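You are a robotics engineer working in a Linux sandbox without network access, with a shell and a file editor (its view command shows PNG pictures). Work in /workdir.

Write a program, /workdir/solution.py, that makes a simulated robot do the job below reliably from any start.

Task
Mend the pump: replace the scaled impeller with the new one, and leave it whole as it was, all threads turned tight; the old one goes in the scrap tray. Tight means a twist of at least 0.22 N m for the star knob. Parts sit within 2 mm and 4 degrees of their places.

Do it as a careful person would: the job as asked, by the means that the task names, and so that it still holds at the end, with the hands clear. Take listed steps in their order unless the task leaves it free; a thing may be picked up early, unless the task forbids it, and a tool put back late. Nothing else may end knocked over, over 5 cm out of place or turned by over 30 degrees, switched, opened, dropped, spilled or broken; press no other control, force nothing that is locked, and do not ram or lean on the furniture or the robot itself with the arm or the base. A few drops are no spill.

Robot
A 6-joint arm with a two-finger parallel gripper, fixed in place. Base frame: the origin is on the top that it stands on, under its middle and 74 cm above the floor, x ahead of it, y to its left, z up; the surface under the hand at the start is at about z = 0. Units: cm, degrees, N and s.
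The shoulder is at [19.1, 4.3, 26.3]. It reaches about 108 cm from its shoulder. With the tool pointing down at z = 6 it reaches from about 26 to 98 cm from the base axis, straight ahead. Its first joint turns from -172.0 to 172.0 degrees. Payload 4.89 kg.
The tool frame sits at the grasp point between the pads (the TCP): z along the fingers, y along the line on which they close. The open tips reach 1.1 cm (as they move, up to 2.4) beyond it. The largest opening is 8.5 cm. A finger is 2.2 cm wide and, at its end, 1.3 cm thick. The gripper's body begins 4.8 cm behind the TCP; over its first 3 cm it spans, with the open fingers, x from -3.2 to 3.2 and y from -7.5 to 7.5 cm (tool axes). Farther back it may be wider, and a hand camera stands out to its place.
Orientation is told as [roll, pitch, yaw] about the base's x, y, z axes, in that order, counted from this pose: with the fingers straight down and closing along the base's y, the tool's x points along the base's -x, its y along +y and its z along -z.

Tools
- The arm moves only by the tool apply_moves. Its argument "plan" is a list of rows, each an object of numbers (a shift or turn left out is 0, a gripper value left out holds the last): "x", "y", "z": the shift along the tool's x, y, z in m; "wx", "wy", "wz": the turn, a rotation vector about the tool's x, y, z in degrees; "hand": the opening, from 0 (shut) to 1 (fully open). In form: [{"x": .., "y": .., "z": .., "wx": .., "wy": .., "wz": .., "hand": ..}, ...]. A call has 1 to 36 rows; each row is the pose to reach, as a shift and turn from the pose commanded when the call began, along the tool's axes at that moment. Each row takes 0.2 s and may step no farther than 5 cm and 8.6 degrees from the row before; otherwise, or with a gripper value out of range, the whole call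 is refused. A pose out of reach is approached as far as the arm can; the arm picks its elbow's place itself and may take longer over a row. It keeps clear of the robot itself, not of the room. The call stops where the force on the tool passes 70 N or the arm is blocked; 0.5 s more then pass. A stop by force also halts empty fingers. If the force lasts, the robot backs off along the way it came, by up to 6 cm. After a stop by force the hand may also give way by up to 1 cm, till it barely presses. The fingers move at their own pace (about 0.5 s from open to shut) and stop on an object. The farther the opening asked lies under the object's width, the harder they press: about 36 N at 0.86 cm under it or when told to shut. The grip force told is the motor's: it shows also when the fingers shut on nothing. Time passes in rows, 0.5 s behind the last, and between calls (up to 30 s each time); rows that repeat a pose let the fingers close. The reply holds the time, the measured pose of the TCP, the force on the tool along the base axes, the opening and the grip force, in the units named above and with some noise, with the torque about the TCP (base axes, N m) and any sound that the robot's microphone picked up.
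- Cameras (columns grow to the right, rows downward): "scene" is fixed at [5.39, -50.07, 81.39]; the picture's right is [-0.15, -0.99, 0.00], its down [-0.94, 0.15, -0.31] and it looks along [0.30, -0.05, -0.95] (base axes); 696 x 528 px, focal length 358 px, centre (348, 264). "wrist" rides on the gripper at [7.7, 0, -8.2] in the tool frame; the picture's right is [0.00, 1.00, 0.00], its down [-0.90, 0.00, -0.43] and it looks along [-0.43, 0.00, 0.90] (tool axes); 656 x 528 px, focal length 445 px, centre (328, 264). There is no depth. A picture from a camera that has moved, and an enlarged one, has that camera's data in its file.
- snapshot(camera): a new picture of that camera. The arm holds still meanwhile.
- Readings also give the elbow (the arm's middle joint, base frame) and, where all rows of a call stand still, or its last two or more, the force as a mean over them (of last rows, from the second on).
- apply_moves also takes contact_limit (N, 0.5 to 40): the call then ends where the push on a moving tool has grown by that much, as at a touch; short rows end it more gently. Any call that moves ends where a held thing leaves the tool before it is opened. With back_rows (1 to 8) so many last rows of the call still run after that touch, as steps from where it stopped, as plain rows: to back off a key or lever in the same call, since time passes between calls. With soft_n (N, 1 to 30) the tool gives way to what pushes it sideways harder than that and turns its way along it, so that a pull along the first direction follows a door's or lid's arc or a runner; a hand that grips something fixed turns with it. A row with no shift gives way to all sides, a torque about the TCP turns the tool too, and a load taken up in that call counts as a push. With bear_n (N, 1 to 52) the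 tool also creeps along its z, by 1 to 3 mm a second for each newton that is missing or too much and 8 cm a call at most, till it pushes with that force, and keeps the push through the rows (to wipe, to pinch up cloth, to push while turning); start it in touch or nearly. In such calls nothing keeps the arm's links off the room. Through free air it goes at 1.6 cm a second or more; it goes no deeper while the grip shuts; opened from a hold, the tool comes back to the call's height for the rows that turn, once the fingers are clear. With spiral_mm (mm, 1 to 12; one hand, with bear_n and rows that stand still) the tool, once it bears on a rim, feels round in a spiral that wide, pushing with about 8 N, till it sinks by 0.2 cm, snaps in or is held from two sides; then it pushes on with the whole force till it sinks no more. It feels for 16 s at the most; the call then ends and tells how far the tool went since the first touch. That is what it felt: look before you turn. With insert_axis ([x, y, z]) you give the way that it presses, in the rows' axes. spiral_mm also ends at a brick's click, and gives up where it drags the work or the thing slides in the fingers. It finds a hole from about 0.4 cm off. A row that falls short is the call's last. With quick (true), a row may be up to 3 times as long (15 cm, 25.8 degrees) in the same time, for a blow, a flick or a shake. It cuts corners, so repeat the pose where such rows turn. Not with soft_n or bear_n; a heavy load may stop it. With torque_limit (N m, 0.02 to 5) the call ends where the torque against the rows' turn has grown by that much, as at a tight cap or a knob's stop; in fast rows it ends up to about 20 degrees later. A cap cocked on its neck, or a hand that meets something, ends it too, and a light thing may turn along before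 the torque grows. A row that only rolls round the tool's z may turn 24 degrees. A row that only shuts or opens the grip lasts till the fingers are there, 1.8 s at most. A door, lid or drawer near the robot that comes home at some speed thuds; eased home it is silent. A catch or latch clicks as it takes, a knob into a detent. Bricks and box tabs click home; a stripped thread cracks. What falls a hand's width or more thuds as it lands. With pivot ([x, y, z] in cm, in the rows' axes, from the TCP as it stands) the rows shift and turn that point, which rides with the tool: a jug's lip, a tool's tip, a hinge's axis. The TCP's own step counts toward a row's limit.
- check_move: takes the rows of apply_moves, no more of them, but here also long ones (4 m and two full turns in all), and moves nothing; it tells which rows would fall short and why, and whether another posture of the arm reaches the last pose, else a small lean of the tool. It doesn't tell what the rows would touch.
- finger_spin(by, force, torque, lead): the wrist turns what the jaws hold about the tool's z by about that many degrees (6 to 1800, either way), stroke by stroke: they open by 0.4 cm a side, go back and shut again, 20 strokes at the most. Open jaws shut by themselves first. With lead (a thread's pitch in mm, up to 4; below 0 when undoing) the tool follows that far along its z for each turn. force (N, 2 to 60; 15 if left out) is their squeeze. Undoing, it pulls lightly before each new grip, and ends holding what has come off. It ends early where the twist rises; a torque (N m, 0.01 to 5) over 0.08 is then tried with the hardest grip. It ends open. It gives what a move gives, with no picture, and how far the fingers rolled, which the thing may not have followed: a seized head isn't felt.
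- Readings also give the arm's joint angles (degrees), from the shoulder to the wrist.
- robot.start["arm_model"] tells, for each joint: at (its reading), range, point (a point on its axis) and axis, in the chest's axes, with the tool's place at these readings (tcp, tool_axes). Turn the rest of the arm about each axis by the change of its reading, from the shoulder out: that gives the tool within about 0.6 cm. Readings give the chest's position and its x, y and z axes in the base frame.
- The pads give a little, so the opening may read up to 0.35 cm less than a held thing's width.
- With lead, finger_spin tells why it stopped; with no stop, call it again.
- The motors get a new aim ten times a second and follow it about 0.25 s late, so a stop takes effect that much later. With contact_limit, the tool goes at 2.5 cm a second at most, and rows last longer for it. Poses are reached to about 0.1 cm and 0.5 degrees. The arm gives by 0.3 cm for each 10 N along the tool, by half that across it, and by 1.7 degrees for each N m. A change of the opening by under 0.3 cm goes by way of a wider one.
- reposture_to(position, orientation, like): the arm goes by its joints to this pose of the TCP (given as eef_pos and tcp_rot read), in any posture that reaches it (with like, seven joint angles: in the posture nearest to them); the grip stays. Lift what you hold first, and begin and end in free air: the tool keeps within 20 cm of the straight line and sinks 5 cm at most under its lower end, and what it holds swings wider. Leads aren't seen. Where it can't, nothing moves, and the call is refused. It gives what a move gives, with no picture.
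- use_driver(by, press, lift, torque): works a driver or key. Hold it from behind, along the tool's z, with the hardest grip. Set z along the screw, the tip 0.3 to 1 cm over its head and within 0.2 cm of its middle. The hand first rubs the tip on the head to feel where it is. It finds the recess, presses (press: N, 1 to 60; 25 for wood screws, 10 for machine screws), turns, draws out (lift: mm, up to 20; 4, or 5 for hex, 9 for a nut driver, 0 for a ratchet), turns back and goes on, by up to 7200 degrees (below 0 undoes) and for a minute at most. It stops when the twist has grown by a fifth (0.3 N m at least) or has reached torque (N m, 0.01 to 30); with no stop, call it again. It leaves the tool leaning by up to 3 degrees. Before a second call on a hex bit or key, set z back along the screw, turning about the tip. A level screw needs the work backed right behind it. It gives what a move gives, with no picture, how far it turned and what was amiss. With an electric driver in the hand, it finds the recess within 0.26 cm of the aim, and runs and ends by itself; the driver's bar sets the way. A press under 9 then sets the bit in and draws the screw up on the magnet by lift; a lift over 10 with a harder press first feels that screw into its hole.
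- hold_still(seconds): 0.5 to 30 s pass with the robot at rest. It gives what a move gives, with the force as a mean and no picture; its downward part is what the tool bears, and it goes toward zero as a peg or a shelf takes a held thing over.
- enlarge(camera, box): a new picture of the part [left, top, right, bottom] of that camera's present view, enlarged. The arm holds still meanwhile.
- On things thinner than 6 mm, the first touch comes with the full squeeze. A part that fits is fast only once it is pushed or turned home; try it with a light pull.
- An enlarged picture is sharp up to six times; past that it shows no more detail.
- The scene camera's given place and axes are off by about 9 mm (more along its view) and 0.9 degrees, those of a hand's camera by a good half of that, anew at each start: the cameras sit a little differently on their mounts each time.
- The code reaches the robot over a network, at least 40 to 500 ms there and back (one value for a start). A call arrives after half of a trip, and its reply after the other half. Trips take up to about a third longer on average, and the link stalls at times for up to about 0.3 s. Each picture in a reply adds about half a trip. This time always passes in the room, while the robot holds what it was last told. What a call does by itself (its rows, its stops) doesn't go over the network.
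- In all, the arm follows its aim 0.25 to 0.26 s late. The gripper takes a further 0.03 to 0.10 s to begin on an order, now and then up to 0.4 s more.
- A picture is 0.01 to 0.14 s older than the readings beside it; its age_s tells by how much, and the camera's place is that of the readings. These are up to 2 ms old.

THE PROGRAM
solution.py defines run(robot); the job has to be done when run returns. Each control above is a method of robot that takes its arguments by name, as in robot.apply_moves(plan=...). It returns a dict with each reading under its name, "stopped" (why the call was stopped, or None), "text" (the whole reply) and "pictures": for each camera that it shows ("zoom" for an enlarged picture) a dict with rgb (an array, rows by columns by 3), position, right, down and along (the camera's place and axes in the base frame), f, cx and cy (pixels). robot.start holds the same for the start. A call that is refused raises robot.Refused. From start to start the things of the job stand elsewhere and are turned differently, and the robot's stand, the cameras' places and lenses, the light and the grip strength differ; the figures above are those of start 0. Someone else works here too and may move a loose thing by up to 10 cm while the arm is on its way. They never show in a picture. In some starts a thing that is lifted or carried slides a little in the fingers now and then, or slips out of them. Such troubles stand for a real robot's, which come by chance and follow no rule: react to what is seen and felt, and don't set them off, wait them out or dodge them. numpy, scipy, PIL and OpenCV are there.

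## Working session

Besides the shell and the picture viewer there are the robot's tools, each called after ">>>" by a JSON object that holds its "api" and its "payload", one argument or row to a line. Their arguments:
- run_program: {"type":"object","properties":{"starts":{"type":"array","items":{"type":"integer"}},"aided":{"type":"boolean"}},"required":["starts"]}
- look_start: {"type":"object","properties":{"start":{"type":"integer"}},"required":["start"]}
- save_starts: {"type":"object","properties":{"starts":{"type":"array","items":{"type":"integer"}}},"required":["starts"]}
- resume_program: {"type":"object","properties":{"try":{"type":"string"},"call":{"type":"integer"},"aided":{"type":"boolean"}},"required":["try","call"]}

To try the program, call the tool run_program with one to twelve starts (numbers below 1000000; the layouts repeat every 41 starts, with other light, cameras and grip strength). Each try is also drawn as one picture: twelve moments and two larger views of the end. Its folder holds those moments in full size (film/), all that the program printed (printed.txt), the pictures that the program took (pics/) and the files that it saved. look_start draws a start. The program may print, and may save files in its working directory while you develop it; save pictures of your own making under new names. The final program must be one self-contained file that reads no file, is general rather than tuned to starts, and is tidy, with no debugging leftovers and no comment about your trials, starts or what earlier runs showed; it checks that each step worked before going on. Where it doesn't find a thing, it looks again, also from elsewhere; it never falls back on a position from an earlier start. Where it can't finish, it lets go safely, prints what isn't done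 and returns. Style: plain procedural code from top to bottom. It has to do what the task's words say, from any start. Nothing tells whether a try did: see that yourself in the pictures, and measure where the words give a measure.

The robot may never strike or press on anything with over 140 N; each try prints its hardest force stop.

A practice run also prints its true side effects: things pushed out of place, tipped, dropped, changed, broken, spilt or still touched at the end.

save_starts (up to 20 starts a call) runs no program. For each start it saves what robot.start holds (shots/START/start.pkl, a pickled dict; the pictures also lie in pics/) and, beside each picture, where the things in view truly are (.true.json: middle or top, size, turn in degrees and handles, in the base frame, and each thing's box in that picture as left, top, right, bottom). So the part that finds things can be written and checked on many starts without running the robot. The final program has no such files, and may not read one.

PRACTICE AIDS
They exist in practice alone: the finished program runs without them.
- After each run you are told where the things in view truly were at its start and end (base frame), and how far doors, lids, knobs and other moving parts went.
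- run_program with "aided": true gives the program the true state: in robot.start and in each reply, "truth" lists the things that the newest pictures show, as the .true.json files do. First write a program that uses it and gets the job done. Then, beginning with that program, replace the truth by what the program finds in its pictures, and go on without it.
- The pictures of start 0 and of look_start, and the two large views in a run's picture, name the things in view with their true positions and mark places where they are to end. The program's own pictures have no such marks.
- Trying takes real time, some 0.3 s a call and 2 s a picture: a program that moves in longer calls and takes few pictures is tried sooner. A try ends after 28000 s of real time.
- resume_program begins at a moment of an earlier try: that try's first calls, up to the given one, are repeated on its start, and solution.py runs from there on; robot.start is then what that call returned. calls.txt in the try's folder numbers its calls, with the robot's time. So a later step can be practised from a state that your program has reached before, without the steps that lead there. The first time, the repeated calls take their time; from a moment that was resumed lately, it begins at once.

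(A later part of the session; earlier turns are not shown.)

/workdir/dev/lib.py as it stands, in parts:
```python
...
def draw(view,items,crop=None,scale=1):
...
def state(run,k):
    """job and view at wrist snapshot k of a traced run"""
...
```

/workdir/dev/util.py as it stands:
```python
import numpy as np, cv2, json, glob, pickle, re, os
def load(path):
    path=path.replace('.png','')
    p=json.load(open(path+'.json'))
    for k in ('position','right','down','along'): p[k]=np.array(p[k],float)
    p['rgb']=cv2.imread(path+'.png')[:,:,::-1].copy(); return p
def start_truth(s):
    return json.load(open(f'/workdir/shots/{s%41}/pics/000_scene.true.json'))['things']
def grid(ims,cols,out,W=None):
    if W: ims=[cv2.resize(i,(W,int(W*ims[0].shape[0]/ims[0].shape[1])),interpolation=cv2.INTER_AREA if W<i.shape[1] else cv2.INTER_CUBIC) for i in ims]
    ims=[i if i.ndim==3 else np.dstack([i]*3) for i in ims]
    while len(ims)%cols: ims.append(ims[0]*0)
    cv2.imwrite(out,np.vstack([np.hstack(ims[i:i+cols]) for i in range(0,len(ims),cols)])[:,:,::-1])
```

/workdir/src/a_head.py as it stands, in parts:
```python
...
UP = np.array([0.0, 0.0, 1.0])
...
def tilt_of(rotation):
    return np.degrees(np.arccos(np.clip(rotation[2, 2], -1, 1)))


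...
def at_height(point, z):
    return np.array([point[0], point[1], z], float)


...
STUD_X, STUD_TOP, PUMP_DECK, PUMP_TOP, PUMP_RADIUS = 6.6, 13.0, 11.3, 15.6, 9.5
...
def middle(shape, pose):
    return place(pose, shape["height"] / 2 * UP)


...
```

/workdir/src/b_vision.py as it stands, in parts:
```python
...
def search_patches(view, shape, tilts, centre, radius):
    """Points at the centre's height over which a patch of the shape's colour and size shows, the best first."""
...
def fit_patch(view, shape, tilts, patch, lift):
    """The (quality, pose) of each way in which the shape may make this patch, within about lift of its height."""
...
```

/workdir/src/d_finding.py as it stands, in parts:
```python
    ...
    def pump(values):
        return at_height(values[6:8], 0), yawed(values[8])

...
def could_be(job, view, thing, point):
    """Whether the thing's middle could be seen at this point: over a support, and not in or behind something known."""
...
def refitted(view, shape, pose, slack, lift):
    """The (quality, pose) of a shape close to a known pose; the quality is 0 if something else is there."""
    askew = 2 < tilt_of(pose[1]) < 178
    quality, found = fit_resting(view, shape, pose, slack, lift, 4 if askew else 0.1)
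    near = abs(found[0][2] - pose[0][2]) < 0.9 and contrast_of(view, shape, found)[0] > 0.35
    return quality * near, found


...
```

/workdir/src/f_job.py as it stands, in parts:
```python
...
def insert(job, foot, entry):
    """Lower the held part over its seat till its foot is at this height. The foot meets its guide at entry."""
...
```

>>> {"api": "run_program", "payload": {
  "starts": [0,7,9,13,18,20,25,27,29,38],
  "aided": true
}}

```text
start 0: the program ran to its end; ended at 1355 s after 315 calls; force stops 0; side effects: none; picture: runs/027_start0/film.png
truly, at the start (base frame, cm): new impeller middle [15.7, -74.1, 3.5], turned 5.0 degrees; pump cover middle [30.5, -65.0, 13.1], turned 90.0 degrees; star knob middle [30.5, -71.6, 13.4], turned 90.0 degrees; star knob middle [30.5, -58.4, 13.4], turned 90.0 degrees; scaled impeller middle [30.5, -65.0, 9.4], turned 90.0 degrees; pump scrap top [30.6, -47.4, 0.4], turned 173.0 degrees; scrap tray middle [30.6, -47.4, 1.8], turned 173.0 degrees
truly, at the end (base frame, cm): new impeller middle [30.4, -65.1, 9.4], turned -148.0 degrees; pump cover middle [30.4, -64.9, 13.1], turned 90.0 degrees; star knob middle [30.5, -71.6, 13.4], turned -98.0 degrees; star knob middle [30.5, -58.4, 13.4], turned 29.0 degrees; scaled impeller middle [30.7, -47.3, 3.9], turned 89.0 degrees; pump scrap top [30.6, -47.4, 0.4], turned 173.0 degrees; scrap tray middle [30.6, -47.4, 1.8], turned 173.0 degrees
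The pump is mended.

start 7: the program ran to its end; ended at 1281 s after 246 calls; force stops 0; side effects: none; picture: runs/027_start7/film.png
truly, at the start (base frame, cm): new impeller middle [26.5, -77.9, 3.5], turned 17.0 degrees; pump cover middle [30.3, -65.0, 13.1], turned 90.0 degrees; star knob middle [30.3, -71.6, 13.4], turned 90.0 degrees; star knob middle [30.3, -58.4, 13.4], turned 90.0 degrees; scaled impeller middle [30.3, -65.0, 9.4], turned 90.0 degrees; pump scrap top [25.4, -44.3, 0.4], turned 95.0 degrees
truly, at the end (base frame, cm): new impeller middle [30.3, -65.0, 9.4], turned -21.0 degrees; pump cover middle [30.3, -65.0, 13.1], turned 90.0 degrees; star knob middle [30.3, -71.6, 13.4], turned -96.0 degrees; star knob middle [30.3, -58.4, 13.4], turned 28.0 degrees; scaled impeller middle [25.3, -44.5, 3.9], turned 90.0 degrees; scrap tray middle [25.4, -44.3, 1.8], turned 95.0 degrees
The pump is mended.

start 9: the program ran to its end; ended at 1310 s after 246 calls; force stops 0; side effects: none; picture: runs/027_start9/film.png
truly, at the start (base frame, cm): new impeller middle [72.5, 7.7, 3.5], turned 144.0 degrees; pump cover middle [50.0, 20.5, 13.1], turned 180.0 degrees; star knob middle [56.6, 20.5, 13.3], turned 180.0 degrees; star knob middle [43.4, 20.5, 13.3], turned 180.0 degrees; pump scrap top [30.0, 23.1, 0.4], turned -147.0 degrees
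truly, at the end (base frame, cm): pump cover middle [49.9, 20.4, 13.1], turned -180.0 degrees; star knob middle [56.6, 20.5, 13.3], turned -62.0 degrees; star knob middle [43.4, 20.5, 13.3], turned 169.0 degrees; scaled impeller middle [29.9, 23.2, 3.9], turned -163.0 degrees; pump scrap top [30.0, 23.1, 0.4], turned -147.0 degrees; scrap tray middle [30.0, 23.1, 1.8], turned -147.0 degrees; leaflet middle [38.5, -6.7, 13.3], turned -175.0 degrees
The pump is mended.

start 13: the program ran to its end; ended at 2240 s after 411 calls; force stops 0; side effects: pump knob1 on the floor; picture: runs/027_start13/film.png
truly, at the start (base frame, cm): new impeller middle [83.5, 14.4, 3.5], turned 103.0 degrees; pump cover middle [55.0, 25.5, 13.1], turned -180.0 degrees; star knob middle [61.6, 25.5, 13.3], turned -180.0 degrees; star knob middle [48.4, 25.5, 13.3], turned -180.0 degrees; scaled impeller middle [55.0, 25.5, 9.4], turned 180.0 degrees; pump scrap top [38.6, 17.1, 0.4], turned 170.0 degrees; leaflet middle [45.3, -4.1, 13.3], turned 175.0 degrees
truly, at the end (base frame, cm): pump cover middle [55.0, 25.4, 13.1], turned 180.0 degrees; star knob middle [89.9, 7.7, 1.4], turned 135.0 degrees; scaled impeller middle [38.6, 17.1, 3.9], turned -150.0 degrees; pump scrap top [38.6, 17.1, 0.4], turned 170.0 degrees; leaflet middle [45.3, -4.1, 13.3], turned 175.0 degrees
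Stopped, because the star knob was not found. Not done: tighten the first knob; tighten the second knob; see that all is in its place.

start 18: the program ran to its end; ended at 2011 s after 528 calls; force stops 0; side effects: none; picture: runs/027_start18/film.png
truly, at the start (base frame, cm): new impeller middle [30.2, -54.9, 3.5], turned -115.0 degrees; pump cover middle [30.5, -40.0, 13.1], turned 90.0 degrees; star knob middle [30.5, -46.6, 13.4], turned 90.0 degrees; star knob middle [30.5, -33.4, 13.4], turned 90.0 degrees; scaled impeller middle [30.5, -40.0, 9.4], turned 90.0 degrees; pump scrap top [27.8, -20.6, 0.4], turned 64.0 degrees; scrap tray middle [27.8, -20.6, 1.8], turned 64.0 degrees
truly, at the end (base frame, cm): new impeller middle [30.5, -40.0, 9.4], turned -75.0 degrees; pump cover middle [30.6, -40.0, 13.1], turned 90.0 degrees; star knob middle [30.5, -46.6, 13.4], turned -155.0 degrees; star knob middle [30.5, -33.4, 13.4], turned 18.0 degrees; scaled impeller middle [27.7, -20.5, 3.9], turned 98.0 degrees; pump scrap top [27.8, -20.6, 0.4], turned 64.0 degrees; scrap tray middle [27.8, -20.6, 1.8], turned 64.0 degrees; leaflet middle [1.8, -43.4, 13.3], turned 78.0 degrees
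The pump is mended.

start 20: the program ran to its end; ended at 1573 s after 351 calls; force stops 0; side effects: none; picture: runs/027_start20/film.png
truly, at the start (base frame, cm): new impeller middle [13.7, -76.2, 3.5], turned -39.0 degrees; pump cover middle [30.4, -65.0, 13.1], turned 90.0 degrees; star knob middle [30.4, -71.6, 13.4], turned 90.0 degrees; star knob middle [30.4, -58.4, 13.4], turned 90.0 degrees; scaled impeller middle [30.4, -65.0, 9.4], turned 90.0 degrees; pump scrap top [23.7, -45.9, 0.4], turned -97.0 degrees; rubber gasket middle [33.3, 13.0, 1.9], turned 90.0 degrees; gasket rest middle [33.3, 13.0, 0.9], turned 90.0 degrees
truly, at the end (base frame, cm): new impeller middle [30.7, -64.0, 12.1], turned 41.0 degrees; star knob middle [24.4, -82.0, 1.4], turned 60.0 degrees; star knob middle [13.3, -59.1, 1.4], turned 165.0 degrees; scaled impeller middle [23.7, -46.0, 3.9], turned 96.0 degrees; leaflet middle [-9.5, -59.9, 13.3], turned 84.0 degrees; scrap tray middle [23.7, -45.9, 1.8], turned -97.0 degrees
Stopped, because the new impeller was not found. Not done: fit the new impeller; put the cover back; tighten the first knob; tighten the second knob; see that all is in its place.

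start 25: the program ran to its end; ended at 1233 s after 272 calls; force stops 0; side effects: pump scaled was dropped, not set down; picture: runs/027_start25/film.png
truly, at the start (base frame, cm): new impeller middle [54.8, 33.8, 3.5], turned 29.0 degrees; pump cover middle [40.0, 30.5, 13.1], turned -180.0 degrees; star knob middle [46.6, 30.5, 13.3], turned -180.0 degrees; star knob middle [33.4, 30.5, 13.3], turned -180.0 degrees; scaled impeller middle [40.0, 30.5, 9.4], turned 180.0 degrees; pump scrap top [20.6, 31.5, 0.4], turned 121.0 degrees; leaflet middle [46.6, -4.5, 13.3], turned -165.0 degrees
truly, at the end (base frame, cm): pump cover middle [40.0, 30.6, 13.1], turned -180.0 degrees; star knob middle [46.6, 30.5, 13.3], turned 53.0 degrees; star knob middle [33.4, 30.5, 13.3], turned 53.0 degrees; scaled impeller middle [17.8, 33.7, 3.4], turned 82.0 degrees; pump scrap top [18.7, 30.4, 0.4], turned 129.0 degrees; scrap tray middle [18.7, 30.4, 1.8], turned 129.0 degrees
The pump is mended.

start 27: the program ran to its end; ended at 1475 s after 328 calls; force stops 0; side effects: none; picture: runs/027_start27/film.png
truly, at the start (base frame, cm): new impeller middle [23.3, -83.0, 3.5], turned 93.0 degrees; pump cover middle [30.5, -65.0, 13.1], turned 90.0 degrees; star knob middle [30.5, -71.6, 13.4], turned 90.0 degrees; star knob middle [30.5, -58.4, 13.4], turned 90.0 degrees; scaled impeller middle [30.5, -65.0, 9.4], turned 90.0 degrees; pump scrap top [26.2, -45.7, 0.4], turned 127.0 degrees; leaflet middle [-6.7, -77.4, 13.3], turned 93.0 degrees
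truly, at the end (base frame, cm): new impeller middle [30.5, -65.1, 9.4], turned 150.0 degrees; pump cover middle [30.4, -64.9, 13.1], turned 90.0 degrees; star knob middle [30.5, -71.6, 13.4], turned -96.0 degrees; star knob middle [30.5, -58.4, 13.4], turned -51.0 degrees; scaled impeller middle [26.0, -45.8, 3.9], turned 90.0 degrees; pump scrap top [26.2, -45.7, 0.4], turned 127.0 degrees; scrap tray middle [26.2, -45.7, 1.8], turned 127.0 degrees
The pump is mended.

start 29: the program ran to its end; ended at 1741 s after 421 calls; force stops 0; side effects: none; picture: runs/027_start29/film.png
truly, at the start (base frame, cm): new impeller middle [53.4, -53.6, 3.5], turned -103.0 degrees; pump cover middle [39.2, -45.6, 13.1], turned 135.0 degrees; star knob middle [43.9, -50.3, 13.3], turned 135.0 degrees; star knob middle [34.6, -40.9, 13.3], turned 135.0 degrees; scaled impeller middle [39.2, -45.6, 9.4], turned 135.0 degrees; pump scrap top [15.1, -35.6, 0.4], turned 113.0 degrees; scrap tray middle [15.1, -35.6, 1.8], turned 113.0 degrees
truly, at the end (base frame, cm): new impeller middle [39.3, -45.6, 9.4], turned -179.0 degrees; pump cover middle [39.3, -45.6, 13.1], turned 135.0 degrees; star knob middle [43.9, -50.3, 13.3], turned 128.0 degrees; star knob middle [34.6, -40.9, 13.3], turned -172.0 degrees; scaled impeller middle [15.1, -35.4, 3.9], turned -66.0 degrees; pump scrap top [14.9, -35.3, 0.4], turned 114.0 degrees; scrap tray middle [14.9, -35.3, 1.8], turned 114.0 degrees
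The pump is mended.

start 38: the program ran to its end; ended at 2141 s after 267 calls; force stops 0; side effects: pump cover on the floor; picture: runs/027_start38/film.png
truly, at the start (base frame, cm): new impeller middle [10.7, -81.8, 3.5], turned 48.0 degrees; pump cover middle [30.5, -65.0, 13.1], turned 90.0 degrees; star knob middle [30.5, -71.6, 13.4], turned 90.0 degrees; star knob middle [30.5, -58.4, 13.4], turned 90.0 degrees; scaled impeller middle [30.5, -65.0, 9.4], turned 90.0 degrees; pump scrap top [29.1, -43.6, 0.4], turned 177.0 degrees; scrap tray middle [29.1, -43.6, 1.8], turned 177.0 degrees
truly, at the end (base frame, cm): new impeller middle [10.7, -81.8, 3.5], turned 48.0 degrees; pump cover middle [101.1, 14.6, -71.5], turned 125.0 degrees; star knob middle [27.5, -82.0, 1.4], turned -180.0 degrees; star knob middle [33.5, -80.0, 1.4], turned 60.0 degrees; leaflet middle [5.9, -51.5, 13.3], turned 82.0 degrees
Stopped, because the cover was not found. Not done: take off the cover; put the scaled impeller in the tray; fit the new impeller; put the cover back; tighten the first knob; tighten the second knob; see that all is in its place.
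```

```bash
cd /workdir; dev/E 027 170 | grep -A14 "start13\|start20\|start38" | cut -c1-190; dev/L 027_start20 "INJECT new" 70 200
```

```text
== 027_start13
278: INJECT cover row 14 of 15
     TRUE pump cover [55.3, 26.1] y176.0 t11 z9.9
283: !fit_part RuntimeError('the cover has slipped out of the fingers')
     TRUE pump cover [55.2, 26.1] y176.0 t11 z9.9
364: INJECT star knob row 6 of 19
     TRUE star knob [25.8, 62.0] y-89.0 t180 z-74.0
369: !screw_on RuntimeError('the star knob has slipped out of the fingers')
      5 440: !screw_on RuntimeError('the star knob was not found')
== 027_start18
69: INJECT star knob row 2 of 21
     TRUE star knob [28.1, -77.4] y30.0 t90 z-0.8
76: !unscrew RuntimeError('the star knob has slipped out of the fingers')
     TRUE star knob [28.1, -77.5] y30.0 t90 z-0.7
252: INJECT scaled impeller row 4 of 21
--
== 027_start20
159: INJECT cover row 0 of 2
     TRUE pump cover [31.3, -27.9] y105.0 t0 z0.0 ; face ring [18.3, 13.0] y90.0 t0 z0.0
165: !put_aside RuntimeError('the cover has slipped out of the fingers')
     TRUE scaled impeller [30.4, -65.0] y91.0 t0 z5.9
207: INJECT scaled impeller row 0 of 21
     TRUE scaled impeller [23.7, -46.0] y96.0 t0 z0.4
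212: !scrap RuntimeError('the scaled impeller has slipped out of the fingers')
     TRUE new impeller [13.7, -76.3] y-38.0 t0 z0.0
327: INJECT new impeller row 4 of 7
     TRUE new impeller [30.7, -64.0] y41.0 t52 z6.4
332: !fit_part RuntimeError('the new impeller has slipped out of the fingers')
      5 386: !fit_part RuntimeError('the new impeller was not found')
== 027_start25
63: INJECT star knob row 11 of 21
--
== 027_start38
153: INJECT cover row 5 of 19
     TRUE pump cover [101.1, 14.6] y125.0 t0 z-74.0
159: !put_aside RuntimeError('the cover has slipped out of the fingers')
      5 213: !put_aside RuntimeError('the cover was not found')
== 027_start7
116: INJECT star knob row 4 of 12
     TRUE star knob [26.6, -58.3] y86.0 t0 z0.5
123: !unscrew RuntimeError('the star knob has slipped out of the fingers')
     TRUE star knob [26.5, -58.3] y85.0 t1 z0.5
214: INJECT cover row 9 of 20
     TRUE pump cover [31.1, -25.5] y105.0 t0 z0.0
220: !put_aside RuntimeError('the cover has slipped out of the fingers')
     TRUE scaled impeller [30.3, -65.1] y90.0 t0 z5.9
304: INJECT new impeller row 0 of 1
INJECT new impeller row 4 of 7
#162 11  t805 [30.32 -65.13 19.23] [0.4 0.1 -89.9] F [-0.3 -0.1 0.3] Tz 0.02 w 0.0 j7 9.1 
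TRUE new impeller [30.7 -64.0] y41.0 t52 z6.4
#163 1  t807 [30.32 -65.13 19.23] [0.4 0.1 -89.9] F [0.2 -1.2 0.9] Tz -0.01 w 3.07 j7 9.1 
!insert RuntimeError('the new impeller has slipped out of the fingers')
!fit_part RuntimeError('the new impeller has slipped out of the fingers')
>fit_part new impeller
>find new impeller
#164 7  t809 [30.35 -64.98 32.08] [-0.1 0.0 -89.9] F [0.6 -1.0 -0.6] Tz 0.01 w 8.52 j7 9.3 
<sightings 0 []
#166 24  t822 [30.35 -65.0 40.05] [0.2 0.1 9.8] F [0.2 -1.5 0.0] Tz 0.0 w 8.52 j7 -90.3 
<sightings 0 []
#168 30  t833 [30.33 -65.0 40.06] [0.0 0.1 -148.6] F [-0.5 0.0 0.6] Tz -0.03 w 8.52 j7 67.9 
#169 8  t836 [30.33 -64.99 40.05] [0.0 0.1 -170.4] F [0.1 -0.3 0.2] Tz -0.01 w 8.52 j7 89.8 
<sightings 0 []
#171 30  t848 [48.17 -65.54 40.01] [-0.1 -0.1 -10.4] F [0.1 -0.5 -0.1] Tz 0.01 w 8.52 j7 -56.8 
#172 11  t851 [52.33 -65.0 40.02] [-0.2 0.1 25.8] F [0.6 0.7 0.3] Tz -0.01 w 8.52 j7 -90.0 
<sightings 0 []
#174 30  t860 [52.34 -65.0 40.02] [0.0 -0.1 -136.2] F [-0.3 -0.6 -0.4] Tz 0.0 w 8.52 j7 72.1 
#175 7  t862 [52.34 -64.99 40.02] [0.0 -0.1 -154.0] F [-0.8 1.0 0.0] Tz -0.03 w 8.52 j7 89.9 
<sightings 2 [[0.56 (30.60 -65.01 6.21 y90.0 t0.0@9)] [0.52 (30.40 -65.02 5.95 y90.0 t0.0@19)]]
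#177 12  t869 [30.66 -65.04 24.63] [0.3 0.1 -140.1] F [-0.2 -0.1 0.2] Tz -0.01 w 8.52 j7 59.7 
<sightings 0 []
<spot new impeller 5 -> 0.00 q0.35 pose=(30.60 -65.01 6.21 y90.0 t0.0@9)
#179 30  t879 [39.69 -50.29 40.04] [0.0 0.1 -11.5] F [0.4 0.0 0.8] Tz 0.01 w 8.52 j7 -57.4 
#180 10  t882 [41.36 -46.04 39.97] [0.1 0.2 24.2] F [-0.4 -0.3 -0.6] Tz 0.0 w 8.52 j7 -89.9 
<sightings 0 []
#182 30  t890 [41.31 -45.96 39.99] [-0.2 0.2 -137.7] F [-0.3 -0.5 0.4] Tz 0.02 w 8.52 j7 71.8 
#183 7  t893 [41.34 -45.93 39.98] [0.0 0.1 -155.6] F [-0.6 0.2 0.1] Tz -0.03 w 8.52 j7 89.8 
<sightings 1 [[0.55 (30.77 -65.05 6.28 y90.0 t0.0@34)]]
#185 30  t902 [19.89 -46.03 40.0] [0.1 -0.1 -3.4] F [-0.9 0.2 -0.7] Tz -0.03 w 8.52 j7 -86.1 
#186 3  t904 [19.28 -45.94 40.01] [0.1 -0.1 0.2] F [-0.2 1.0 0.9] Tz 0.03 w 8.52 j7 -90.5 
<sightings 1 [[0.57 (30.08 -65.11 5.73 y90.0 t0.0@-105)]]
#188 30  t916 [19.37 -45.95 40.02] [0.1 0.3 -161.9] F [0.4 0.5 0.0] Tz -0.01 w 8.52 j7 71.7 
#189 7  t919 [19.37 -45.95 39.98] [-0.2 -0.2 -179.7] F [0.0 0.7 0.5] Tz 0.01 w 8.52 j7 89.8 
<sightings 1 [[0.60 (29.34 -59.51 14.03 y-90.4 t98.5@-91)]]
#191 10  t926 [29.24 -63.04 28.48] [-0.2 -0.2 -171.0] F [-0.3 0.3 -0.3] Tz -0.01 w 8.52 j7 89.8 
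<sightings 0 []
<spot new impeller 5 -> 0.00 q0.42 pose=(29.34 -59.51 14.03 y-90.4 t98.5@-91)
#193 30  t938 [11.36 -65.09 40.07] [0.0 -0.1 -33.5] F [-0.3 0.9 -0.4] Tz 0.01 w 8.52 j7 -63.6 
#194 8  t941 [8.32 -64.94 40.02] [0.0 0.0 -9.6] F [0.3 0.0 -0.3] Tz 0.01 w 8.52 j7 -90.3 
<sightings 2 [[0.53 (30.04 -65.10 6.13 y90.0 t0.0@14)] [0.53 (30.21 -65.15 5.85 y90.0 t0.0@32)]]
#196 30  t954 [8.31 -64.96 39.99] [0.2 0.0 -168.0] F [-0.1 0.3 -0.7] Tz -0.01 w 8.52 j7 68.1 
#197 8  t956 [8.31 -65.02 40.03] [0.2 0.0 170.5] F [0.7 0.1 0.6] Tz 0.0 w 8.52 j7 89.6 
<sightings 0 []
!find RuntimeError('the new impeller was not found')
!fit_part RuntimeError('the new impeller was not found')
>fit_part new impeller
>find new impeller
#199 11  t961 [30.3 -65.05 32.0] [-0.2 0.2 -170.7] F [-0.2 1.1 0.4] Tz 0.01 w 8.52 j7 90.0 
<sightings 1 [[0.59 (33.63 -64.43 16.46 y151.1 t130.5@150)]]
#201 3  t967 [31.42 -63.14 29.19] [0.3 0.1 -169.2] F [0.4 0.0 -0.3] Tz -0.02 w 8.52 j7 89.7 
<sightings 0 []
<spot new impeller 5 -> 0.00 q0.42 pose=(33.63 -64.43 16.46 y151.1 t130.5@150)
#203 30  t976 [30.6 -64.65 39.95] [0.0 0.0 -30.3] F [0.2 -0.1 0.3] Tz 0.01 w 8.52 j7 -50.1 
#204 11  t979 [30.34 -65.03 40.06] [0.1 -0.1 9.5] F [0.1 -0.9 0.2] Tz -0.01 w 8.52 j7 -90.2 
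<sightings 0 []
#206 30  t991 [30.34 -65.01 39.97] [-0.2 -0.2 -152.4] F [-0.7 -0.4 0.1] Tz 0.0 w 8.52 j7 71.9 
#207 7  t993 [30.36 -65.08 40.08] [-0.1 -0.3 -170.6] F [0.8 -0.3 0.0] Tz -0.01 w 8.52 j7 90.1 
<sightings 0 []
#209 30  t1006 [48.12 -65.57 39.95] [-0.1 -0.1 -10.2] F [0.3 0.7 0.3] Tz 0.0 w 8.52 j7 -56.9 
#210 11  t1009 [52.34 -65.01 40.03] [-0.1 0.1 25.9] F [0.7 -0.5 0.2] Tz -0.01 w 8.52 j7 -90.0 
<sightings 0 []
#212 30  t1018 [52.35 -64.96 39.95] [0.0 -0.3 -136.1] F [-0.7 0.3 0.3] Tz 0.03 w 8.52 j7 72.0 
#213 7  t1020 [52.37 -65.01 40.03] [0.0 0.1 -154.2] F [-0.4 1.4 0.0] Tz 0.01 w 8.52 j7 90.0 
<sightings 0 []
#215 30  t1030 [42.47 -47.81 40.02] [-0.1 0.1 6.8] F [-0.7 0.7 0.0] Tz -0.02 w 8.52 j7 -72.3 
#216 7  t1033 [41.35 -45.96 39.97] [-0.1 0.0 24.4] F [-0.6 -0.1 0.2] Tz 0.0 w 8.52 j7 -90.2 
<sightings 0 []
#218 30  t1041 [41.33 -45.94 39.98] [0.2 0.2 -137.7] F [-0.8 0.3 -0.1] Tz -0.02 w 8.52 j7 71.8 
```

```bash
cd /workdir; grep -n "#165\|#167\|#170\|#178" runs/027_start20/log.txt; cat dev/show.py dev/lib.py; sed -n 318,330p runs/027_start20/log.txt | cut -c1-200; sed -n 145,158p runs/027_start38/log.txt | cut -c1-200;  sed -n 356,368p runs/027_start13/log.txt | cut -c1-200
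```

```text
336:      #165 snaps wrist w58
339:      #167 snaps wrist w59
343:      #170 snaps wrist w60
354:      #178 snaps wrist w63
import sys; sys.path.insert(0,'/workdir/dev')
from lib import *
ims=[]
for a in sys.argv[2:]:
    run,ks=a.split(':')
    for k in ks.split(','):
        job,view=state(run,int(k)); im=view['picture']['rgb'].copy(); cv2.putText(im,f'{run[4:]} w{k}',(5,20),0,0.7,(255,255,0),2); ims.append(im)
grid(ims,int(sys.argv[1]),'/tmp/m.png',W=min(656,1920//int(sys.argv[1])))
import sys; sys.path.insert(0,'/workdir/dev')
from util import *
for _f in sorted(glob.glob('/workdir/src/*.py')): exec(compile(open(_f).read(),_f,'exec'))
np.set_printoptions(precision=2,suppress=True,linewidth=200)
def draw(view,items,crop=None,scale=1):
    im=view['picture']['rgb'].copy(); im=(im*(0.6+0.4*view['clear'][...,None])).astype(np.uint8)
    im=cv2.resize(im,None,fx=scale,fy=scale,interpolation=cv2.INTER_CUBIC); us=[]
    for shape,pose in items:
        P,n=outline(view,shape,pose); u=(project(view,place(pose,P))+0.5)*scale-0.5; us.append(u)
        for q in u: cv2.circle(im,tuple(np.round(q).astype(int)),1 if scale>1 else 0,(0,255,0),-1)
    if crop:
        u=np.vstack(us); c=(u.min(0)+u.max(0))/2 if len(u) else np.array([300,300]); im=cv2.getRectSubPix(im,(crop,crop),(float(round(c[0])),float(round(c[1]))))
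    return im
import gzip
def state(run,k):
    """job and view at wrist snapshot k of a traced run"""
    d=pickle.load(gzip.open(f'/workdir/runs/{run}/st/{k}.pkl')); job=SimpleNamespace(**d)
    if hasattr(job,'pump'): job.grid=level_grid(job.pump[0],60,1.0)
    names={s['name']:s for s in (KNOB,COVER,IMPELLER,SCALED,TRAY)}
    for t in job.knobs+[job.cover,job.old,job.new,job.tray]: t.shape=names[t.shape['name']]
    fs=[f for f in sorted(glob.glob(f'/workdir/runs/{run}/pics/*wrist.png'),key=lambda f:int(os.path.basename(f).split('_')[0]))]
    pic=load(fs[k]); job.robot=SimpleNamespace(snapshot=lambda camera:{'pictures':{'wrist':pic}})
    return job,look(job)
      TRUE new impeller [13.8, -76.3] y-38.0 t0 z2.5
            #160 snaps wrist w57
          <check_grip -> True q0.93 grasp=(-0.10 -0.01 -7.45 y-179.7 t0.2@76) part=(13.89 -76.28 2.53 y0.0 t0.1@-170)
        <draw_up -> None 
      <take -> None 
    <pick_up -> None 
    >insert 5.90 11.50
      #161 apply 25  t802 [30.3, -65.01, 22.74] [0.1, 0.2, -90.2] F [0.5, -1.0, -1.3] Tz -0.03 w 2.11 j7 9.5 
      TRUE new impeller [30.3, -65.0] y52.0 t0 z15.3
INJECT new impeller row 4 of 7
      #162 apply 11  t805 [30.32, -65.13, 19.23] [0.4, 0.1, -89.9] F [-0.3, -0.1, 0.3] Tz 0.02 w 0.0 j7 9.1 
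      TRUE new impeller [30.7, -64.0] y41.0 t52 z6.4
      #163 apply 1  t807 [30.32, -65.13, 19.23] [0.4, 0.1, -89.9] F [0.2, -1.2, 0.9] Tz -0.01 w 3.07 j7 9.1 
        #72 apply 6 {'contact_limit': 15} t487 [30.48, -64.88, 17.66] [0.1, 0.2, -0.1] F [0.1, 0.0, -0.6] Tz 0.01 w 4.42 j7 -80.4 
      TRUE pump cover [30.5, -64.9] y90.0 t0 z13.0
          #73 snaps wrist w24
        <check_grip -> True q0.82 grasp=(0.03 0.01 -4.61 y90.0 t0.2@141) part=(30.49 -64.87 13.05 y89.9 t0.0@38)
      <draw_up -> None 
    <take -> None 
    >park
      <parking_place cover -> [30.43, -23.95, 0.0] 
INJECT cover row 5 of 19
        #74 apply 12  t492 [33.87, -50.32, 19.74] [0.1, 0.3, 6.7] F [1.7, -0.2, 0.8] Tz -0.01 w 0.0 j7 -81.0 heard: thud
      TRUE pump cover [101.1, 14.6] y125.0 t0 z-74.0
        #75 apply 1  t493 [33.88, -50.32, 19.74] [0.0, -0.1, 6.7] F [-0.5, -0.7, -0.4] Tz 0.02 w 5.43 j7 -81.2 
      !carry_over RuntimeError('the cover has slipped out of the fingers')
    !park RuntimeError('the cover has slipped out of the fingers')
          #167 apply 6 {'contact_limit': 15} t699 [37.89, 32.46, 5.27] [-0.1, 0.1, -59.7] F [0.0, -0.4, -0.1] Tz -0.03 w 3.47 j7 88.1 
      TRUE star knob [37.9, 32.5] y150.0 t0 z2.5
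            #168 snaps wrist w52
          <check_grip -> True q0.80 grasp=(-0.09 0.02 -2.80 y-89.7 t0.1@-136) part=(37.86 32.55 2.47 y-149.4 t0.0@117)
        <draw_up -> None 
      <take -> None 
    <pick_up -> None 
    >insert 12.60 13.00
INJECT star knob row 6 of 19
      #169 apply 13  t704 [38.76, 32.11, 20.46] [-0.1, -0.2, -55.4] F [0.7, 0.1, 0.5] Tz 0.0 w 0.0 j7 83.0 heard: thud, thud
      TRUE star knob [25.8, 62.0] y-89.0 t180 z-74.0
      #170 apply 1  t705 [38.76, 32.11, 20.45] [-0.1, -0.2, -55.4] F [-0.3, 0.6, -0.4] Tz 0.04 w 4.5 j7 83.0 
    !insert RuntimeError('the star knob has slipped out of the fingers')
```

```bash
cd /workdir; python dev/show.py 3 027_start20:58,59,63
```

```text
(no output)
```

View /tmp/m.png

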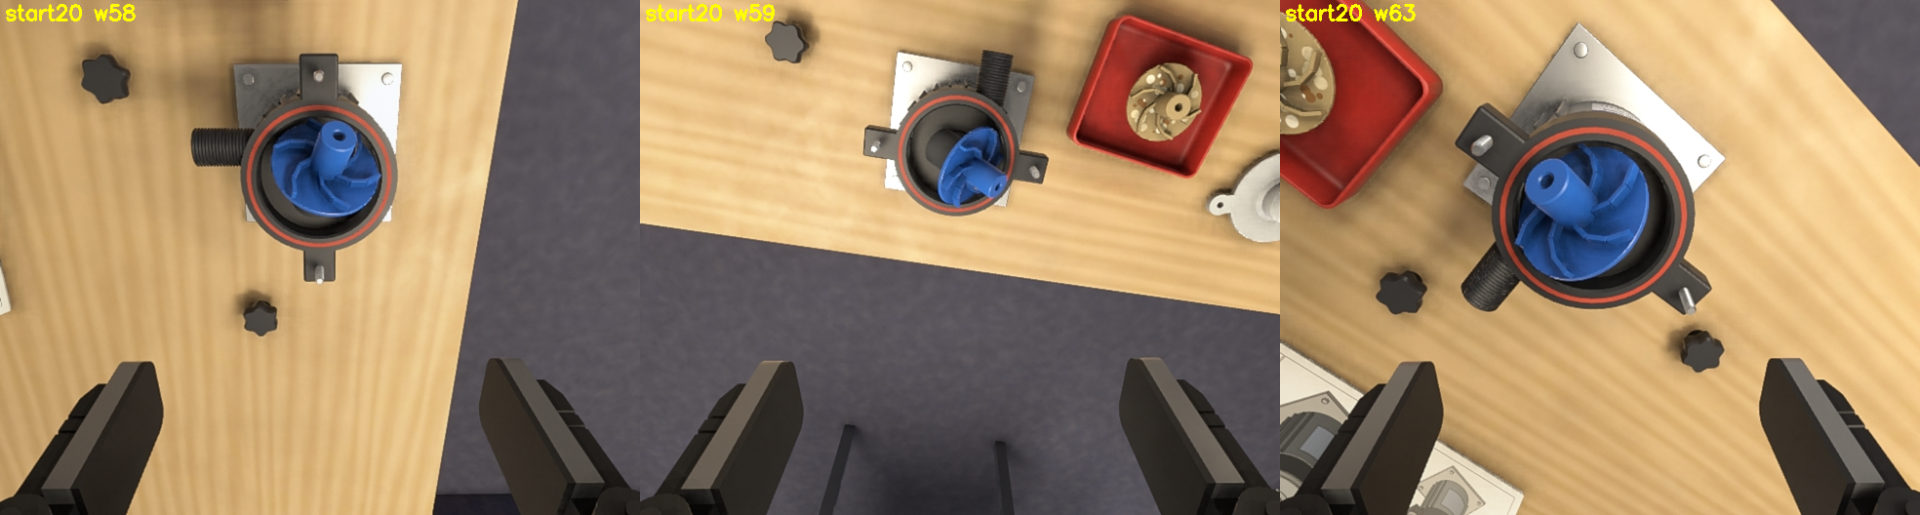

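```bash
cd /workdir; cat > /tmp/t.py <<'E'
import sys; sys.path.insert(0,'/workdir/dev')
from lib import *
import time
for k in (58,59,60,63):
    job,view=state('027_start20',k); shape=job.new.shape
    print(k,[t for t in job.truth if 'new imp' in t['name']])
    tilts=shape['rests']+(30,95)
    for z in (PUMP_DECK,8.3):
        t0=time.time()
        P=search_patches(view,shape,tilts,at_height(job.pump[0],z),7.5)
        for p in P[:4]:
            ok=could_be(job,view,job.new,p+3.5*UP)
            R=fit_patch(view,shape,tilts,p,1.0)
            print('  ',z,p,ok,[(round(q,2),middle(shape,po).round(1).tolist(),round(tilt_of(po[1])),could_be(job,view,job.new,middle(shape,po))) for q,po in R])
E
python /tmp/t.py
```

```text
58 [{'name': 'new impeller', 'centre': [30.7, -64.0, 12.1], 'size': [7.0, 7.0, 7.0], 'yaw': 41.0, 'tilt': 52, 'foot_top_z': [6.4, 17.8]}]
   11.3 [ 30.34 -63.8   11.3 ] False [(np.float64(0.62), [30.3, -63.6, 15.7], 29, False), (np.float64(0.44), [30.4, -63.8, 15.1], 5, False), (np.float64(0.47), [30.8, -63.7, 15.1], 32, False), (np.float64(0.46), [31.0, -63.0, 13.8], 136, True), (np.float64(0.45), [30.5, -63.7, 15.3], 24, False)]
   11.3 [ 29.14 -60.4   11.3 ] True [(np.float64(0.18), [30.1, -62.0, 13.8], 127, True), (np.float64(0.29), [30.1, -61.7, 14.8], 134, False), (np.float64(0.28), [29.0, -62.4, 13.4], 93, True), (np.float64(0.21), [30.2, -61.9, 15.6], 32, False), (np.float64(0.23), [30.2, -62.0, 15.0], 28, False)]
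   11.3 [ 26.74 -63.    11.3 ] True [(np.float64(0.23), [28.2, -63.4, 14.5], 94, False), (np.float64(0.19), [28.6, -62.9, 14.6], 61, False), (np.float64(0.36), [28.2, -63.9, 12.9], 58, True), (np.float64(0.05), [28.2, -62.5, 15.0], 93, False), (np.float64(0.23), [28.3, -64.1, 13.5], 58, True)]
   11.3 [ 33.74 -62.8   11.3 ] True [(np.float64(0.33), [32.0, -63.5, 14.0], 62, True), (np.float64(0.25), [32.0, -63.2, 14.5], 62, False), (np.float64(0.35), [31.9, -63.6, 13.7], 55, True), (np.float64(0.15), [32.4, -63.7, 13.8], 129, True), (np.float64(0.38), [31.8, -63.3, 15.3], 95, False)]
   8.3 [ 30.94 -63.8    8.3 ] True [(np.float64(0.46), [30.8, -63.9, 12.1], 24, True), (np.float64(0.65), [30.7, -63.7, 12.7], 22, True), (np.float64(0.49), [30.9, -63.8, 11.6], 7, True), (np.float64(0.43), [30.8, -63.7, 12.2], 133, True), (np.float64(0.46), [30.7, -63.8, 12.9], 28, True)]
   8.3 [ 27.54 -64.8    8.3 ] True [(np.float64(0.38), [28.9, -64.6, 11.0], 133, True), (np.float64(0.39), [29.2, -64.0, 13.0], 31, True), (np.float64(0.28), [29.2, -64.8, 12.2], 24, True), (np.float64(0.37), [29.1, -64.3, 11.0], 130, True), (np.float64(0.19), [29.2, -64.8, 11.2], 63, True)]
   8.3 [ 28.94 -60.8    8.3 ] True [(np.float64(0.28), [30.0, -62.0, 12.4], 92, True), (np.float64(0.31), [28.9, -62.7, 11.3], 95, True), (np.float64(0.14), [29.6, -62.5, 10.5], 55, True), (np.float64(0.2), [30.1, -61.9, 12.0], 129, True), (np.float64(0.18), [29.8, -62.2, 12.2], 94, True)]
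   8.3 [ 30.54 -67.4    8.3 ] True [(np.float64(0.34), [31.4, -65.8, 12.1], 63, True), (np.float64(0.21), [31.0, -65.8, 11.0], 55, True), (np.float64(0.3), [31.2, -65.6, 12.6], 37, True), (np.float64(0.35), [31.7, -66.1, 11.0], 127, True), (np.float64(0.4), [31.2, -65.6, 11.1], 130, True)]
59 [{'name': 'new impeller', 'centre': [30.7, -64.0, 12.1], 'size': [7.0, 7.0, 7.0], 'yaw': 41.0, 'tilt': 52, 'foot_top_z': [6.4, 17.8]}]
   11.3 [ 30.34 -64.    11.3 ] False [(np.float64(0.56), [29.9, -64.3, 15.9], 57, False), (np.float64(0.51), [30.5, -63.6, 13.4], 62, True), (np.float64(0.41), [30.3, -64.0, 14.6], 126, False), (np.float64(0.59), [30.3, -63.8, 13.6], 54, True), (np.float64(0.64), [29.6, -64.3, 16.3], 32, False)]
   11.3 [ 26.94 -62.8   11.3 ] True [(np.float64(0.4), [28.5, -63.1, 14.8], 94, False), (np.float64(0.23), [28.9, -63.6, 14.2], 88, True), (np.float64(0.32), [28.5, -63.4, 15.4], 94, False), (np.float64(0.34), [28.2, -63.8, 16.1], 134, False), (np.float64(0.28), [28.6, -63.4, 14.7], 63, False)]
   11.3 [ 31.34 -67.4   11.3 ] False [(np.float64(0.36), [30.6, -65.9, 14.9], 56, False), (np.float64(0.33), [30.4, -65.9, 14.9], 137, False), (np.float64(0.24), [31.0, -65.8, 16.3], 96, False), (np.float64(0.22), [30.7, -66.1, 14.3], 59, True), (np.float64(0.33), [30.5, -65.8, 16.1], 28, False)]
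   8.3 [ 31.14 -63.4    8.3 ] True [(np.float64(0.37), [30.9, -63.7, 11.9], 60, True), (np.float64(0.56), [30.4, -63.7, 13.2], 41, True), (np.float64(0.6), [31.0, -63.4, 11.6], 68, True), (np.float64(0.53), [31.0, -63.1, 11.3], 130, True), (np.float64(0.53), [31.1, -63.5, 11.3], 58, True)]
   8.3 [ 32.74 -66.6    8.3 ] True [(np.float64(0.36), [32.0, -65.0, 11.4], 61, True), (np.float64(0.37), [32.7, -64.8, 11.9], 90, True), (np.float64(0.27), [31.5, -64.9, 12.1], 67, True), (np.float64(0.33), [32.0, -65.0, 11.3], 67, True), (np.float64(0.31), [32.5, -65.1, 10.5], 63, True)]
   8.3 [ 27.54 -63.     8.3 ] True [(np.float64(0.35), [29.1, -63.0, 13.0], 98, True), (np.float64(0.37), [29.4, -62.9, 10.6], 128, True), (np.float64(0.26), [29.1, -63.1, 12.6], 63, True), (np.float64(0.28), [28.9, -63.3, 13.8], 96, True), (np.float64(0.29), [29.6, -63.4, 9.8], 89, True)]
   8.3 [ 29.14 -66.4    8.3 ] True [(np.float64(0.34), [29.0, -65.2, 13.9], 29, True), (np.float64(0.33), [29.3, -65.2, 12.3], 6, True), (np.float64(0.36), [29.0, -64.5, 11.0], 132, True), (np.float64(0.28), [29.0, -64.4, 11.3], 34, True), (np.float64(0.3), [28.8, -64.9, 12.6], 32, True)]
60 [{'name': 'new impeller', 'centre': [30.7, -64.0, 12.1], 'size': [7.0, 7.0, 7.0], 'yaw': 41.0, 'tilt': 52, 'foot_top_z': [6.4, 17.8]}]
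   11.3 [ 31.14 -64.8   11.3 ] False [(np.float64(0.44), [31.6, -63.8, 15.1], 29, False), (np.float64(0.52), [31.3, -64.0, 16.6], 34, False), (np.float64(0.51), [31.2, -64.3, 16.4], 32, False), (np.float64(0.48), [31.1, -63.2, 14.2], 132, True), (np.float64(0.42), [31.8, -64.5, 16.4], 21, False)]
   11.3 [ 30.54 -61.2   11.3 ] True [(np.float64(0.53), [31.5, -63.0, 15.9], 130, False), (np.float64(0.36), [31.2, -63.0, 14.8], 25, False), (np.float64(0.3), [31.2, -62.9, 14.4], 4, False), (np.float64(0.36), [30.7, -62.9, 14.7], 69, False), (np.float64(0.42), [31.0, -62.9, 13.9], 131, True)]
   11.3 [ 33.94 -62.6   11.3 ] True [(np.float64(0.34), [32.9, -64.0, 15.1], 101, False), (np.float64(0.36), [32.1, -63.0, 14.1], 60, True), (np.float64(0.47), [32.2, -63.3, 15.5], 128, False), (np.float64(0.41), [32.2, -63.1, 14.7], 30, False), (np.float64(0.36), [32.2, -63.0, 14.3], 62, True)]
   11.3 [ 27.74 -63.8   11.3 ] False [(np.float64(0.39), [29.6, -63.9, 14.4], 64, False), (np.float64(0.35), [29.7, -63.9, 14.9], 62, False), (np.float64(0.41), [29.7, -64.0, 13.9], 53, True), (np.float64(0.33), [29.0, -63.7, 13.6], 94, True), (np.float64(0.36), [29.9, -63.9, 14.7], 122, False)]
   8.3 [ 30.54 -64.     8.3 ] True [(np.float64(0.58), [30.9, -63.4, 12.7], 35, True), (np.float64(0.42), [30.7, -63.9, 12.3], 25, True), (np.float64(0.52), [30.1, -63.8, 12.6], 128, True), (np.float64(0.46), [30.6, -64.0, 12.3], 7, True), (np.float64(0.65), [30.8, -64.0, 12.6], 132, True)]
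   8.3 [ 33.94 -62.8    8.3 ] True [(np.float64(0.31), [32.8, -63.8, 12.4], 92, True), (np.float64(0.25), [32.5, -63.8, 11.1], 68, True), (np.float64(0.29), [32.2, -63.6, 9.5], 130, True), (np.float64(0.32), [32.2, -63.7, 9.2], 124, False), (np.float64(0.29), [32.3, -63.6, 11.0], 52, True)]
   8.3 [ 29.54 -60.6    8.3 ] True [(np.float64(0.42), [29.4, -62.4, 10.3], 133, True), (np.float64(0.3), [29.5, -62.3, 10.7], 97, True), (np.float64(0.33), [29.7, -62.3, 11.3], 131, True), (np.float64(0.38), [29.4, -62.5, 11.0], 129, True), (np.float64(0.43), [29.0, -62.3, 9.3], 63, True)]
   8.3 [ 26.94 -63.8    8.3 ] True [(np.float64(0.32), [28.9, -63.9, 12.1], 62, True), (np.float64(0.39), [28.6, -63.9, 12.3], 94, True), (np.float64(0.44), [29.0, -63.9, 11.8], 54, True), (np.float64(0.29), [28.6, -64.1, 10.5], 58, True), (np.float64(0.46), [28.0, -64.0, 10.2], 101, True)]
63 [{'name': 'new impeller', 'centre': [30.7, -64.0, 12.1], 'size': [7.0, 7.0, 7.0], 'yaw': 41.0, 'tilt': 52, 'foot_top_z': [6.4, 17.8]}]
   11.3 [ 31.54 -64.    11.3 ] False [(np.float64(0.47), [31.4, -64.1, 14.5], 129, False), (np.float64(0.42), [31.6, -64.2, 14.9], 5, False), (np.float64(0.42), [31.8, -63.7, 15.9], 30, False), (np.float64(0.47), [31.7, -63.8, 15.0], 131, False), (np.float64(0.43), [31.6, -64.2, 15.4], 30, False)]
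   11.3 [ 32.54 -60.6   11.3 ] True [(np.float64(0.36), [32.0, -62.3, 15.5], 33, False), (np.float64(0.18), [31.9, -62.3, 15.2], 30, False), (np.float64(0.23), [32.0, -62.3, 15.2], 4, False), (np.float64(0.18), [32.6, -62.3, 14.2], 131, True), (np.float64(0.25), [31.7, -61.9, 15.2], 95, False)]
   11.3 [ 28.14 -63.    11.3 ] False [(np.float64(0.21), [29.7, -63.8, 13.8], 58, True), (np.float64(0.31), [29.7, -63.8, 13.6], 65, True), (np.float64(0.24), [29.8, -63.8, 14.1], 64, True), (np.float64(0.29), [29.7, -63.5, 14.3], 129, False), (np.float64(0.3), [29.3, -63.6, 13.8], 133, True)]
   8.3 [ 30.54 -64.     8.3 ] True [(np.float64(0.43), [31.0, -63.7, 12.6], 25, True), (np.float64(0.36), [30.6, -63.8, 12.1], 25, True), (np.float64(0.34), [30.4, -63.9, 11.9], 4, True), (np.float64(0.43), [30.6, -63.7, 11.9], 133, True), (np.float64(0.39), [30.9, -63.6, 12.8], 24, True)]
   8.3 [ 28.14 -66.6    8.3 ] True [(np.float64(0.25), [29.2, -65.4, 11.4], 63, True), (np.float64(0.32), [28.9, -65.2, 11.1], 132, True), (np.float64(0.31), [29.1, -65.1, 11.3], 127, True), (np.float64(0.31), [29.0, -65.3, 11.3], 65, True), (np.float64(0.27), [29.2, -65.4, 11.2], 64, True)]
   8.3 [ 31.54 -60.6    8.3 ] True [(np.float64(0.1), [31.9, -62.1, 11.3], 134, True), (np.float64(0.19), [31.7, -62.1, 12.7], 95, True), (np.float64(0.09), [30.9, -62.1, 12.0], 93, True), (np.float64(0.22), [32.1, -62.2, 10.9], 128, True), (np.float64(0.06), [30.5, -61.9, 11.7], 94, True)]
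   8.3 [ 26.94 -63.2    8.3 ] True [(np.float64(0.23), [28.8, -63.7, 11.8], 59, True), (np.float64(0.24), [28.6, -63.9, 11.8], 99, True), (np.float64(0.23), [28.5, -63.9, 11.1], 128, True), (np.float64(0.28), [28.9, -63.6, 11.9], 131, True), (np.float64(0.35), [28.8, -63.8, 11.7], 56, True)]
```

```bash
cd /workdir; dev/E 027 170 | grep -A2 "INJECT.*impeller" | grep "TRUE" | cut -c1-150; cat > /tmp/t.py <<'E'
import sys; sys.path.insert(0,'/workdir/dev')
from lib import *
import time
ims=[]
for k in (58,59,60,61,62,63,64,65):
    job,view=state('027_start20',k); shape=job.new.shape
    head=dict(shape,solids=shape['solids'][1:],lines=shape['lines'][:2],colours=shape['colours'][:1])
    tilts=(0,30,50,70,95,130)
    for z in (10.3,):
        t0=time.time()
        P=search_patches(view,head,tilts,at_height(job.pump[0],z),7.5)
        for p in P[:2]:
            ok=could_be(job,view,job.new,p+3.5*UP)
            R=sorted(fit_patch(view,head,tilts,p,1.0),key=lambda r:-r[0])
            print(k,z,p,ok,[(round(float(q),2),middle(shape,po).round(1).tolist(),round(tilt_of(po[1])),could_be(job,view,job.new,middle(shape,po))) for q,po in R])
            if p is P[0] and R:
                print('    full',refitted(view,shape,R[0][1],0.7,0.1)[0], 'head',refitted(view,head,R[0][1],0.7,0.1)[0])
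                ims.append(draw(view,[(shape,R[0][1])],crop=400,scale=2))
grid(ims,4,'/tmp/m.png',W=400)
E
python /tmp/t.py
```

```text
     TRUE new impeller [17.2, -81.6] y15.0 t130 z-2.2
     TRUE scaled impeller [27.7, -20.5] y98.0 t0 z0.4
     TRUE new impeller [34.1, -39.0] y-142.0 t51 z7.3
     TRUE scaled impeller [23.7, -46.0] y96.0 t0 z0.4
     TRUE new impeller [30.7, -64.0] y41.0 t52 z6.4
     TRUE scaled impeller [17.8, 33.7] y82.0 t130 z-2.3 ; scrap tray [18.7, 30.4] y129.0 t0 z0.0
     TRUE scaled impeller [24.9, -45.2] y87.0 t62 z-2.8 ; scrap tray [14.9, -35.3] y114.0 t0 z0.0
     TRUE new impeller [30.3, -65.0] y-21.0 t0 z5.9
58 10.3 [ 30.74 -64.    10.3 ] True [(0.83, [30.9, -63.2, 13.2], 134, True), (0.75, [30.8, -63.8, 12.7], 46, True), (0.6, [30.7, -63.6, 13.0], 23, True), (0.47, [30.8, -63.9, 12.0], 25, True), (0.42, [31.0, -64.6, 9.6], 2, True)]
    full 0.5235294117647059 head 0.7916666666666666
58 10.3 [ 28.34 -61.4   10.3 ] True [(0.62, [29.3, -62.8, 13.9], 132, True), (0.49, [29.0, -62.9, 13.4], 131, True), (0.47, [29.5, -62.7, 13.2], 133, True), (0.43, [29.3, -62.8, 13.0], 46, True), (0.34, [28.9, -62.7, 13.7], 71, True)]
59 10.3 [ 30.74 -63.4   10.3 ] True [(0.79, [30.4, -63.9, 14.4], 126, False), (0.64, [30.6, -63.8, 13.2], 42, True), (0.56, [30.8, -63.7, 13.6], 126, True), (0.55, [31.2, -63.3, 11.9], 31, True), (0.54, [31.1, -62.9, 12.0], 46, True)]
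    full 0.6585365853658537 head 0.8023255813953488
59 10.3 [ 32.74 -66.4   10.3 ] True [(0.61, [32.5, -64.0, 13.2], 134, True), (0.55, [30.8, -65.5, 14.3], 97, True), (0.55, [31.0, -65.1, 13.8], 70, True), (0.32, [32.7, -66.2, 14.3], 97, False), (0.32, [32.5, -64.7, 14.0], 94, True)]
60 10.3 [ 30.94 -64.4   10.3 ] True [(0.88, [30.8, -64.1, 13.0], 52, True), (0.79, [30.9, -64.5, 13.4], 133, True), (0.76, [31.1, -63.3, 13.8], 134, True), (0.59, [30.7, -63.5, 12.1], 34, True), (0.4, [30.7, -63.9, 12.2], 23, True)]
    full 0.8122270742358079 head 0.88
60 10.3 [ 27.34 -64.2   10.3 ] True [(0.52, [27.8, -65.7, 13.6], 98, True), (0.51, [29.2, -63.9, 10.8], 12, True), (0.5, [29.5, -63.5, 15.0], 133, False), (0.39, [29.2, -64.5, 12.9], 127, True), (0.38, [29.6, -64.3, 13.9], 75, True)]
62 10.3 [ 31.34 -63.6   10.3 ] True [(0.77, [31.0, -63.8, 12.6], 47, True), (0.76, [31.4, -63.9, 13.0], 120, True), (0.68, [31.3, -63.2, 13.3], 138, True), (0.58, [31.3, -63.3, 13.4], 53, True), (0.52, [30.5, -63.9, 11.9], 33, True)]
    full 0.8026315789473685 head 0.7616580310880829
62 10.3 [ 27.74 -64.    10.3 ] True [(0.55, [30.1, -63.8, 12.5], 22, True), (0.54, [29.6, -63.6, 11.4], 29, True), (0.52, [28.5, -64.1, 10.6], 3, True), (0.48, [29.8, -64.0, 12.5], 48, True), (0.46, [29.6, -63.6, 12.2], 52, True)]
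63 10.3 [ 30.54 -64.2   10.3 ] True [(0.78, [31.2, -63.0, 13.7], 139, True), (0.76, [31.1, -63.3, 13.2], 134, True), (0.74, [30.9, -63.9, 12.5], 47, True), (0.49, [30.8, -63.9, 12.3], 31, True), (0.39, [30.6, -63.9, 11.8], 23, True)]
    full 0.39759036144578314 head 0.7638888888888888
63 10.3 [ 34.14 -63.    10.3 ] True [(0.51, [32.6, -63.5, 13.1], 129, True), (0.49, [32.8, -62.6, 12.9], 98, True), (0.44, [31.9, -64.1, 11.8], 137, True), (0.42, [32.6, -63.7, 12.9], 45, True), (0.4, [32.7, -63.5, 12.5], 50, True)]
65 10.3 [ 31.34 -63.2   10.3 ] True [(0.82, [31.4, -63.3, 13.5], 146, True), (0.65, [31.3, -62.9, 14.0], 51, True), (0.65, [31.6, -62.4, 14.3], 126, False), (0.55, [30.5, -64.1, 11.8], 37, True), (0.42, [31.5, -62.6, 14.3], 71, True)]
    full 0.6527777777777778 head 0.8194444444444444
65 10.3 [ 29.14 -66.    10.3 ] True [(0.59, [28.7, -66.0, 10.5], 6, True), (0.54, [30.5, -64.5, 12.2], 32, True), (0.51, [30.1, -63.7, 12.6], 33, True), (0.48, [30.5, -63.6, 12.6], 34, True), (0.41, [29.7, -64.1, 11.7], 36, True)]
```

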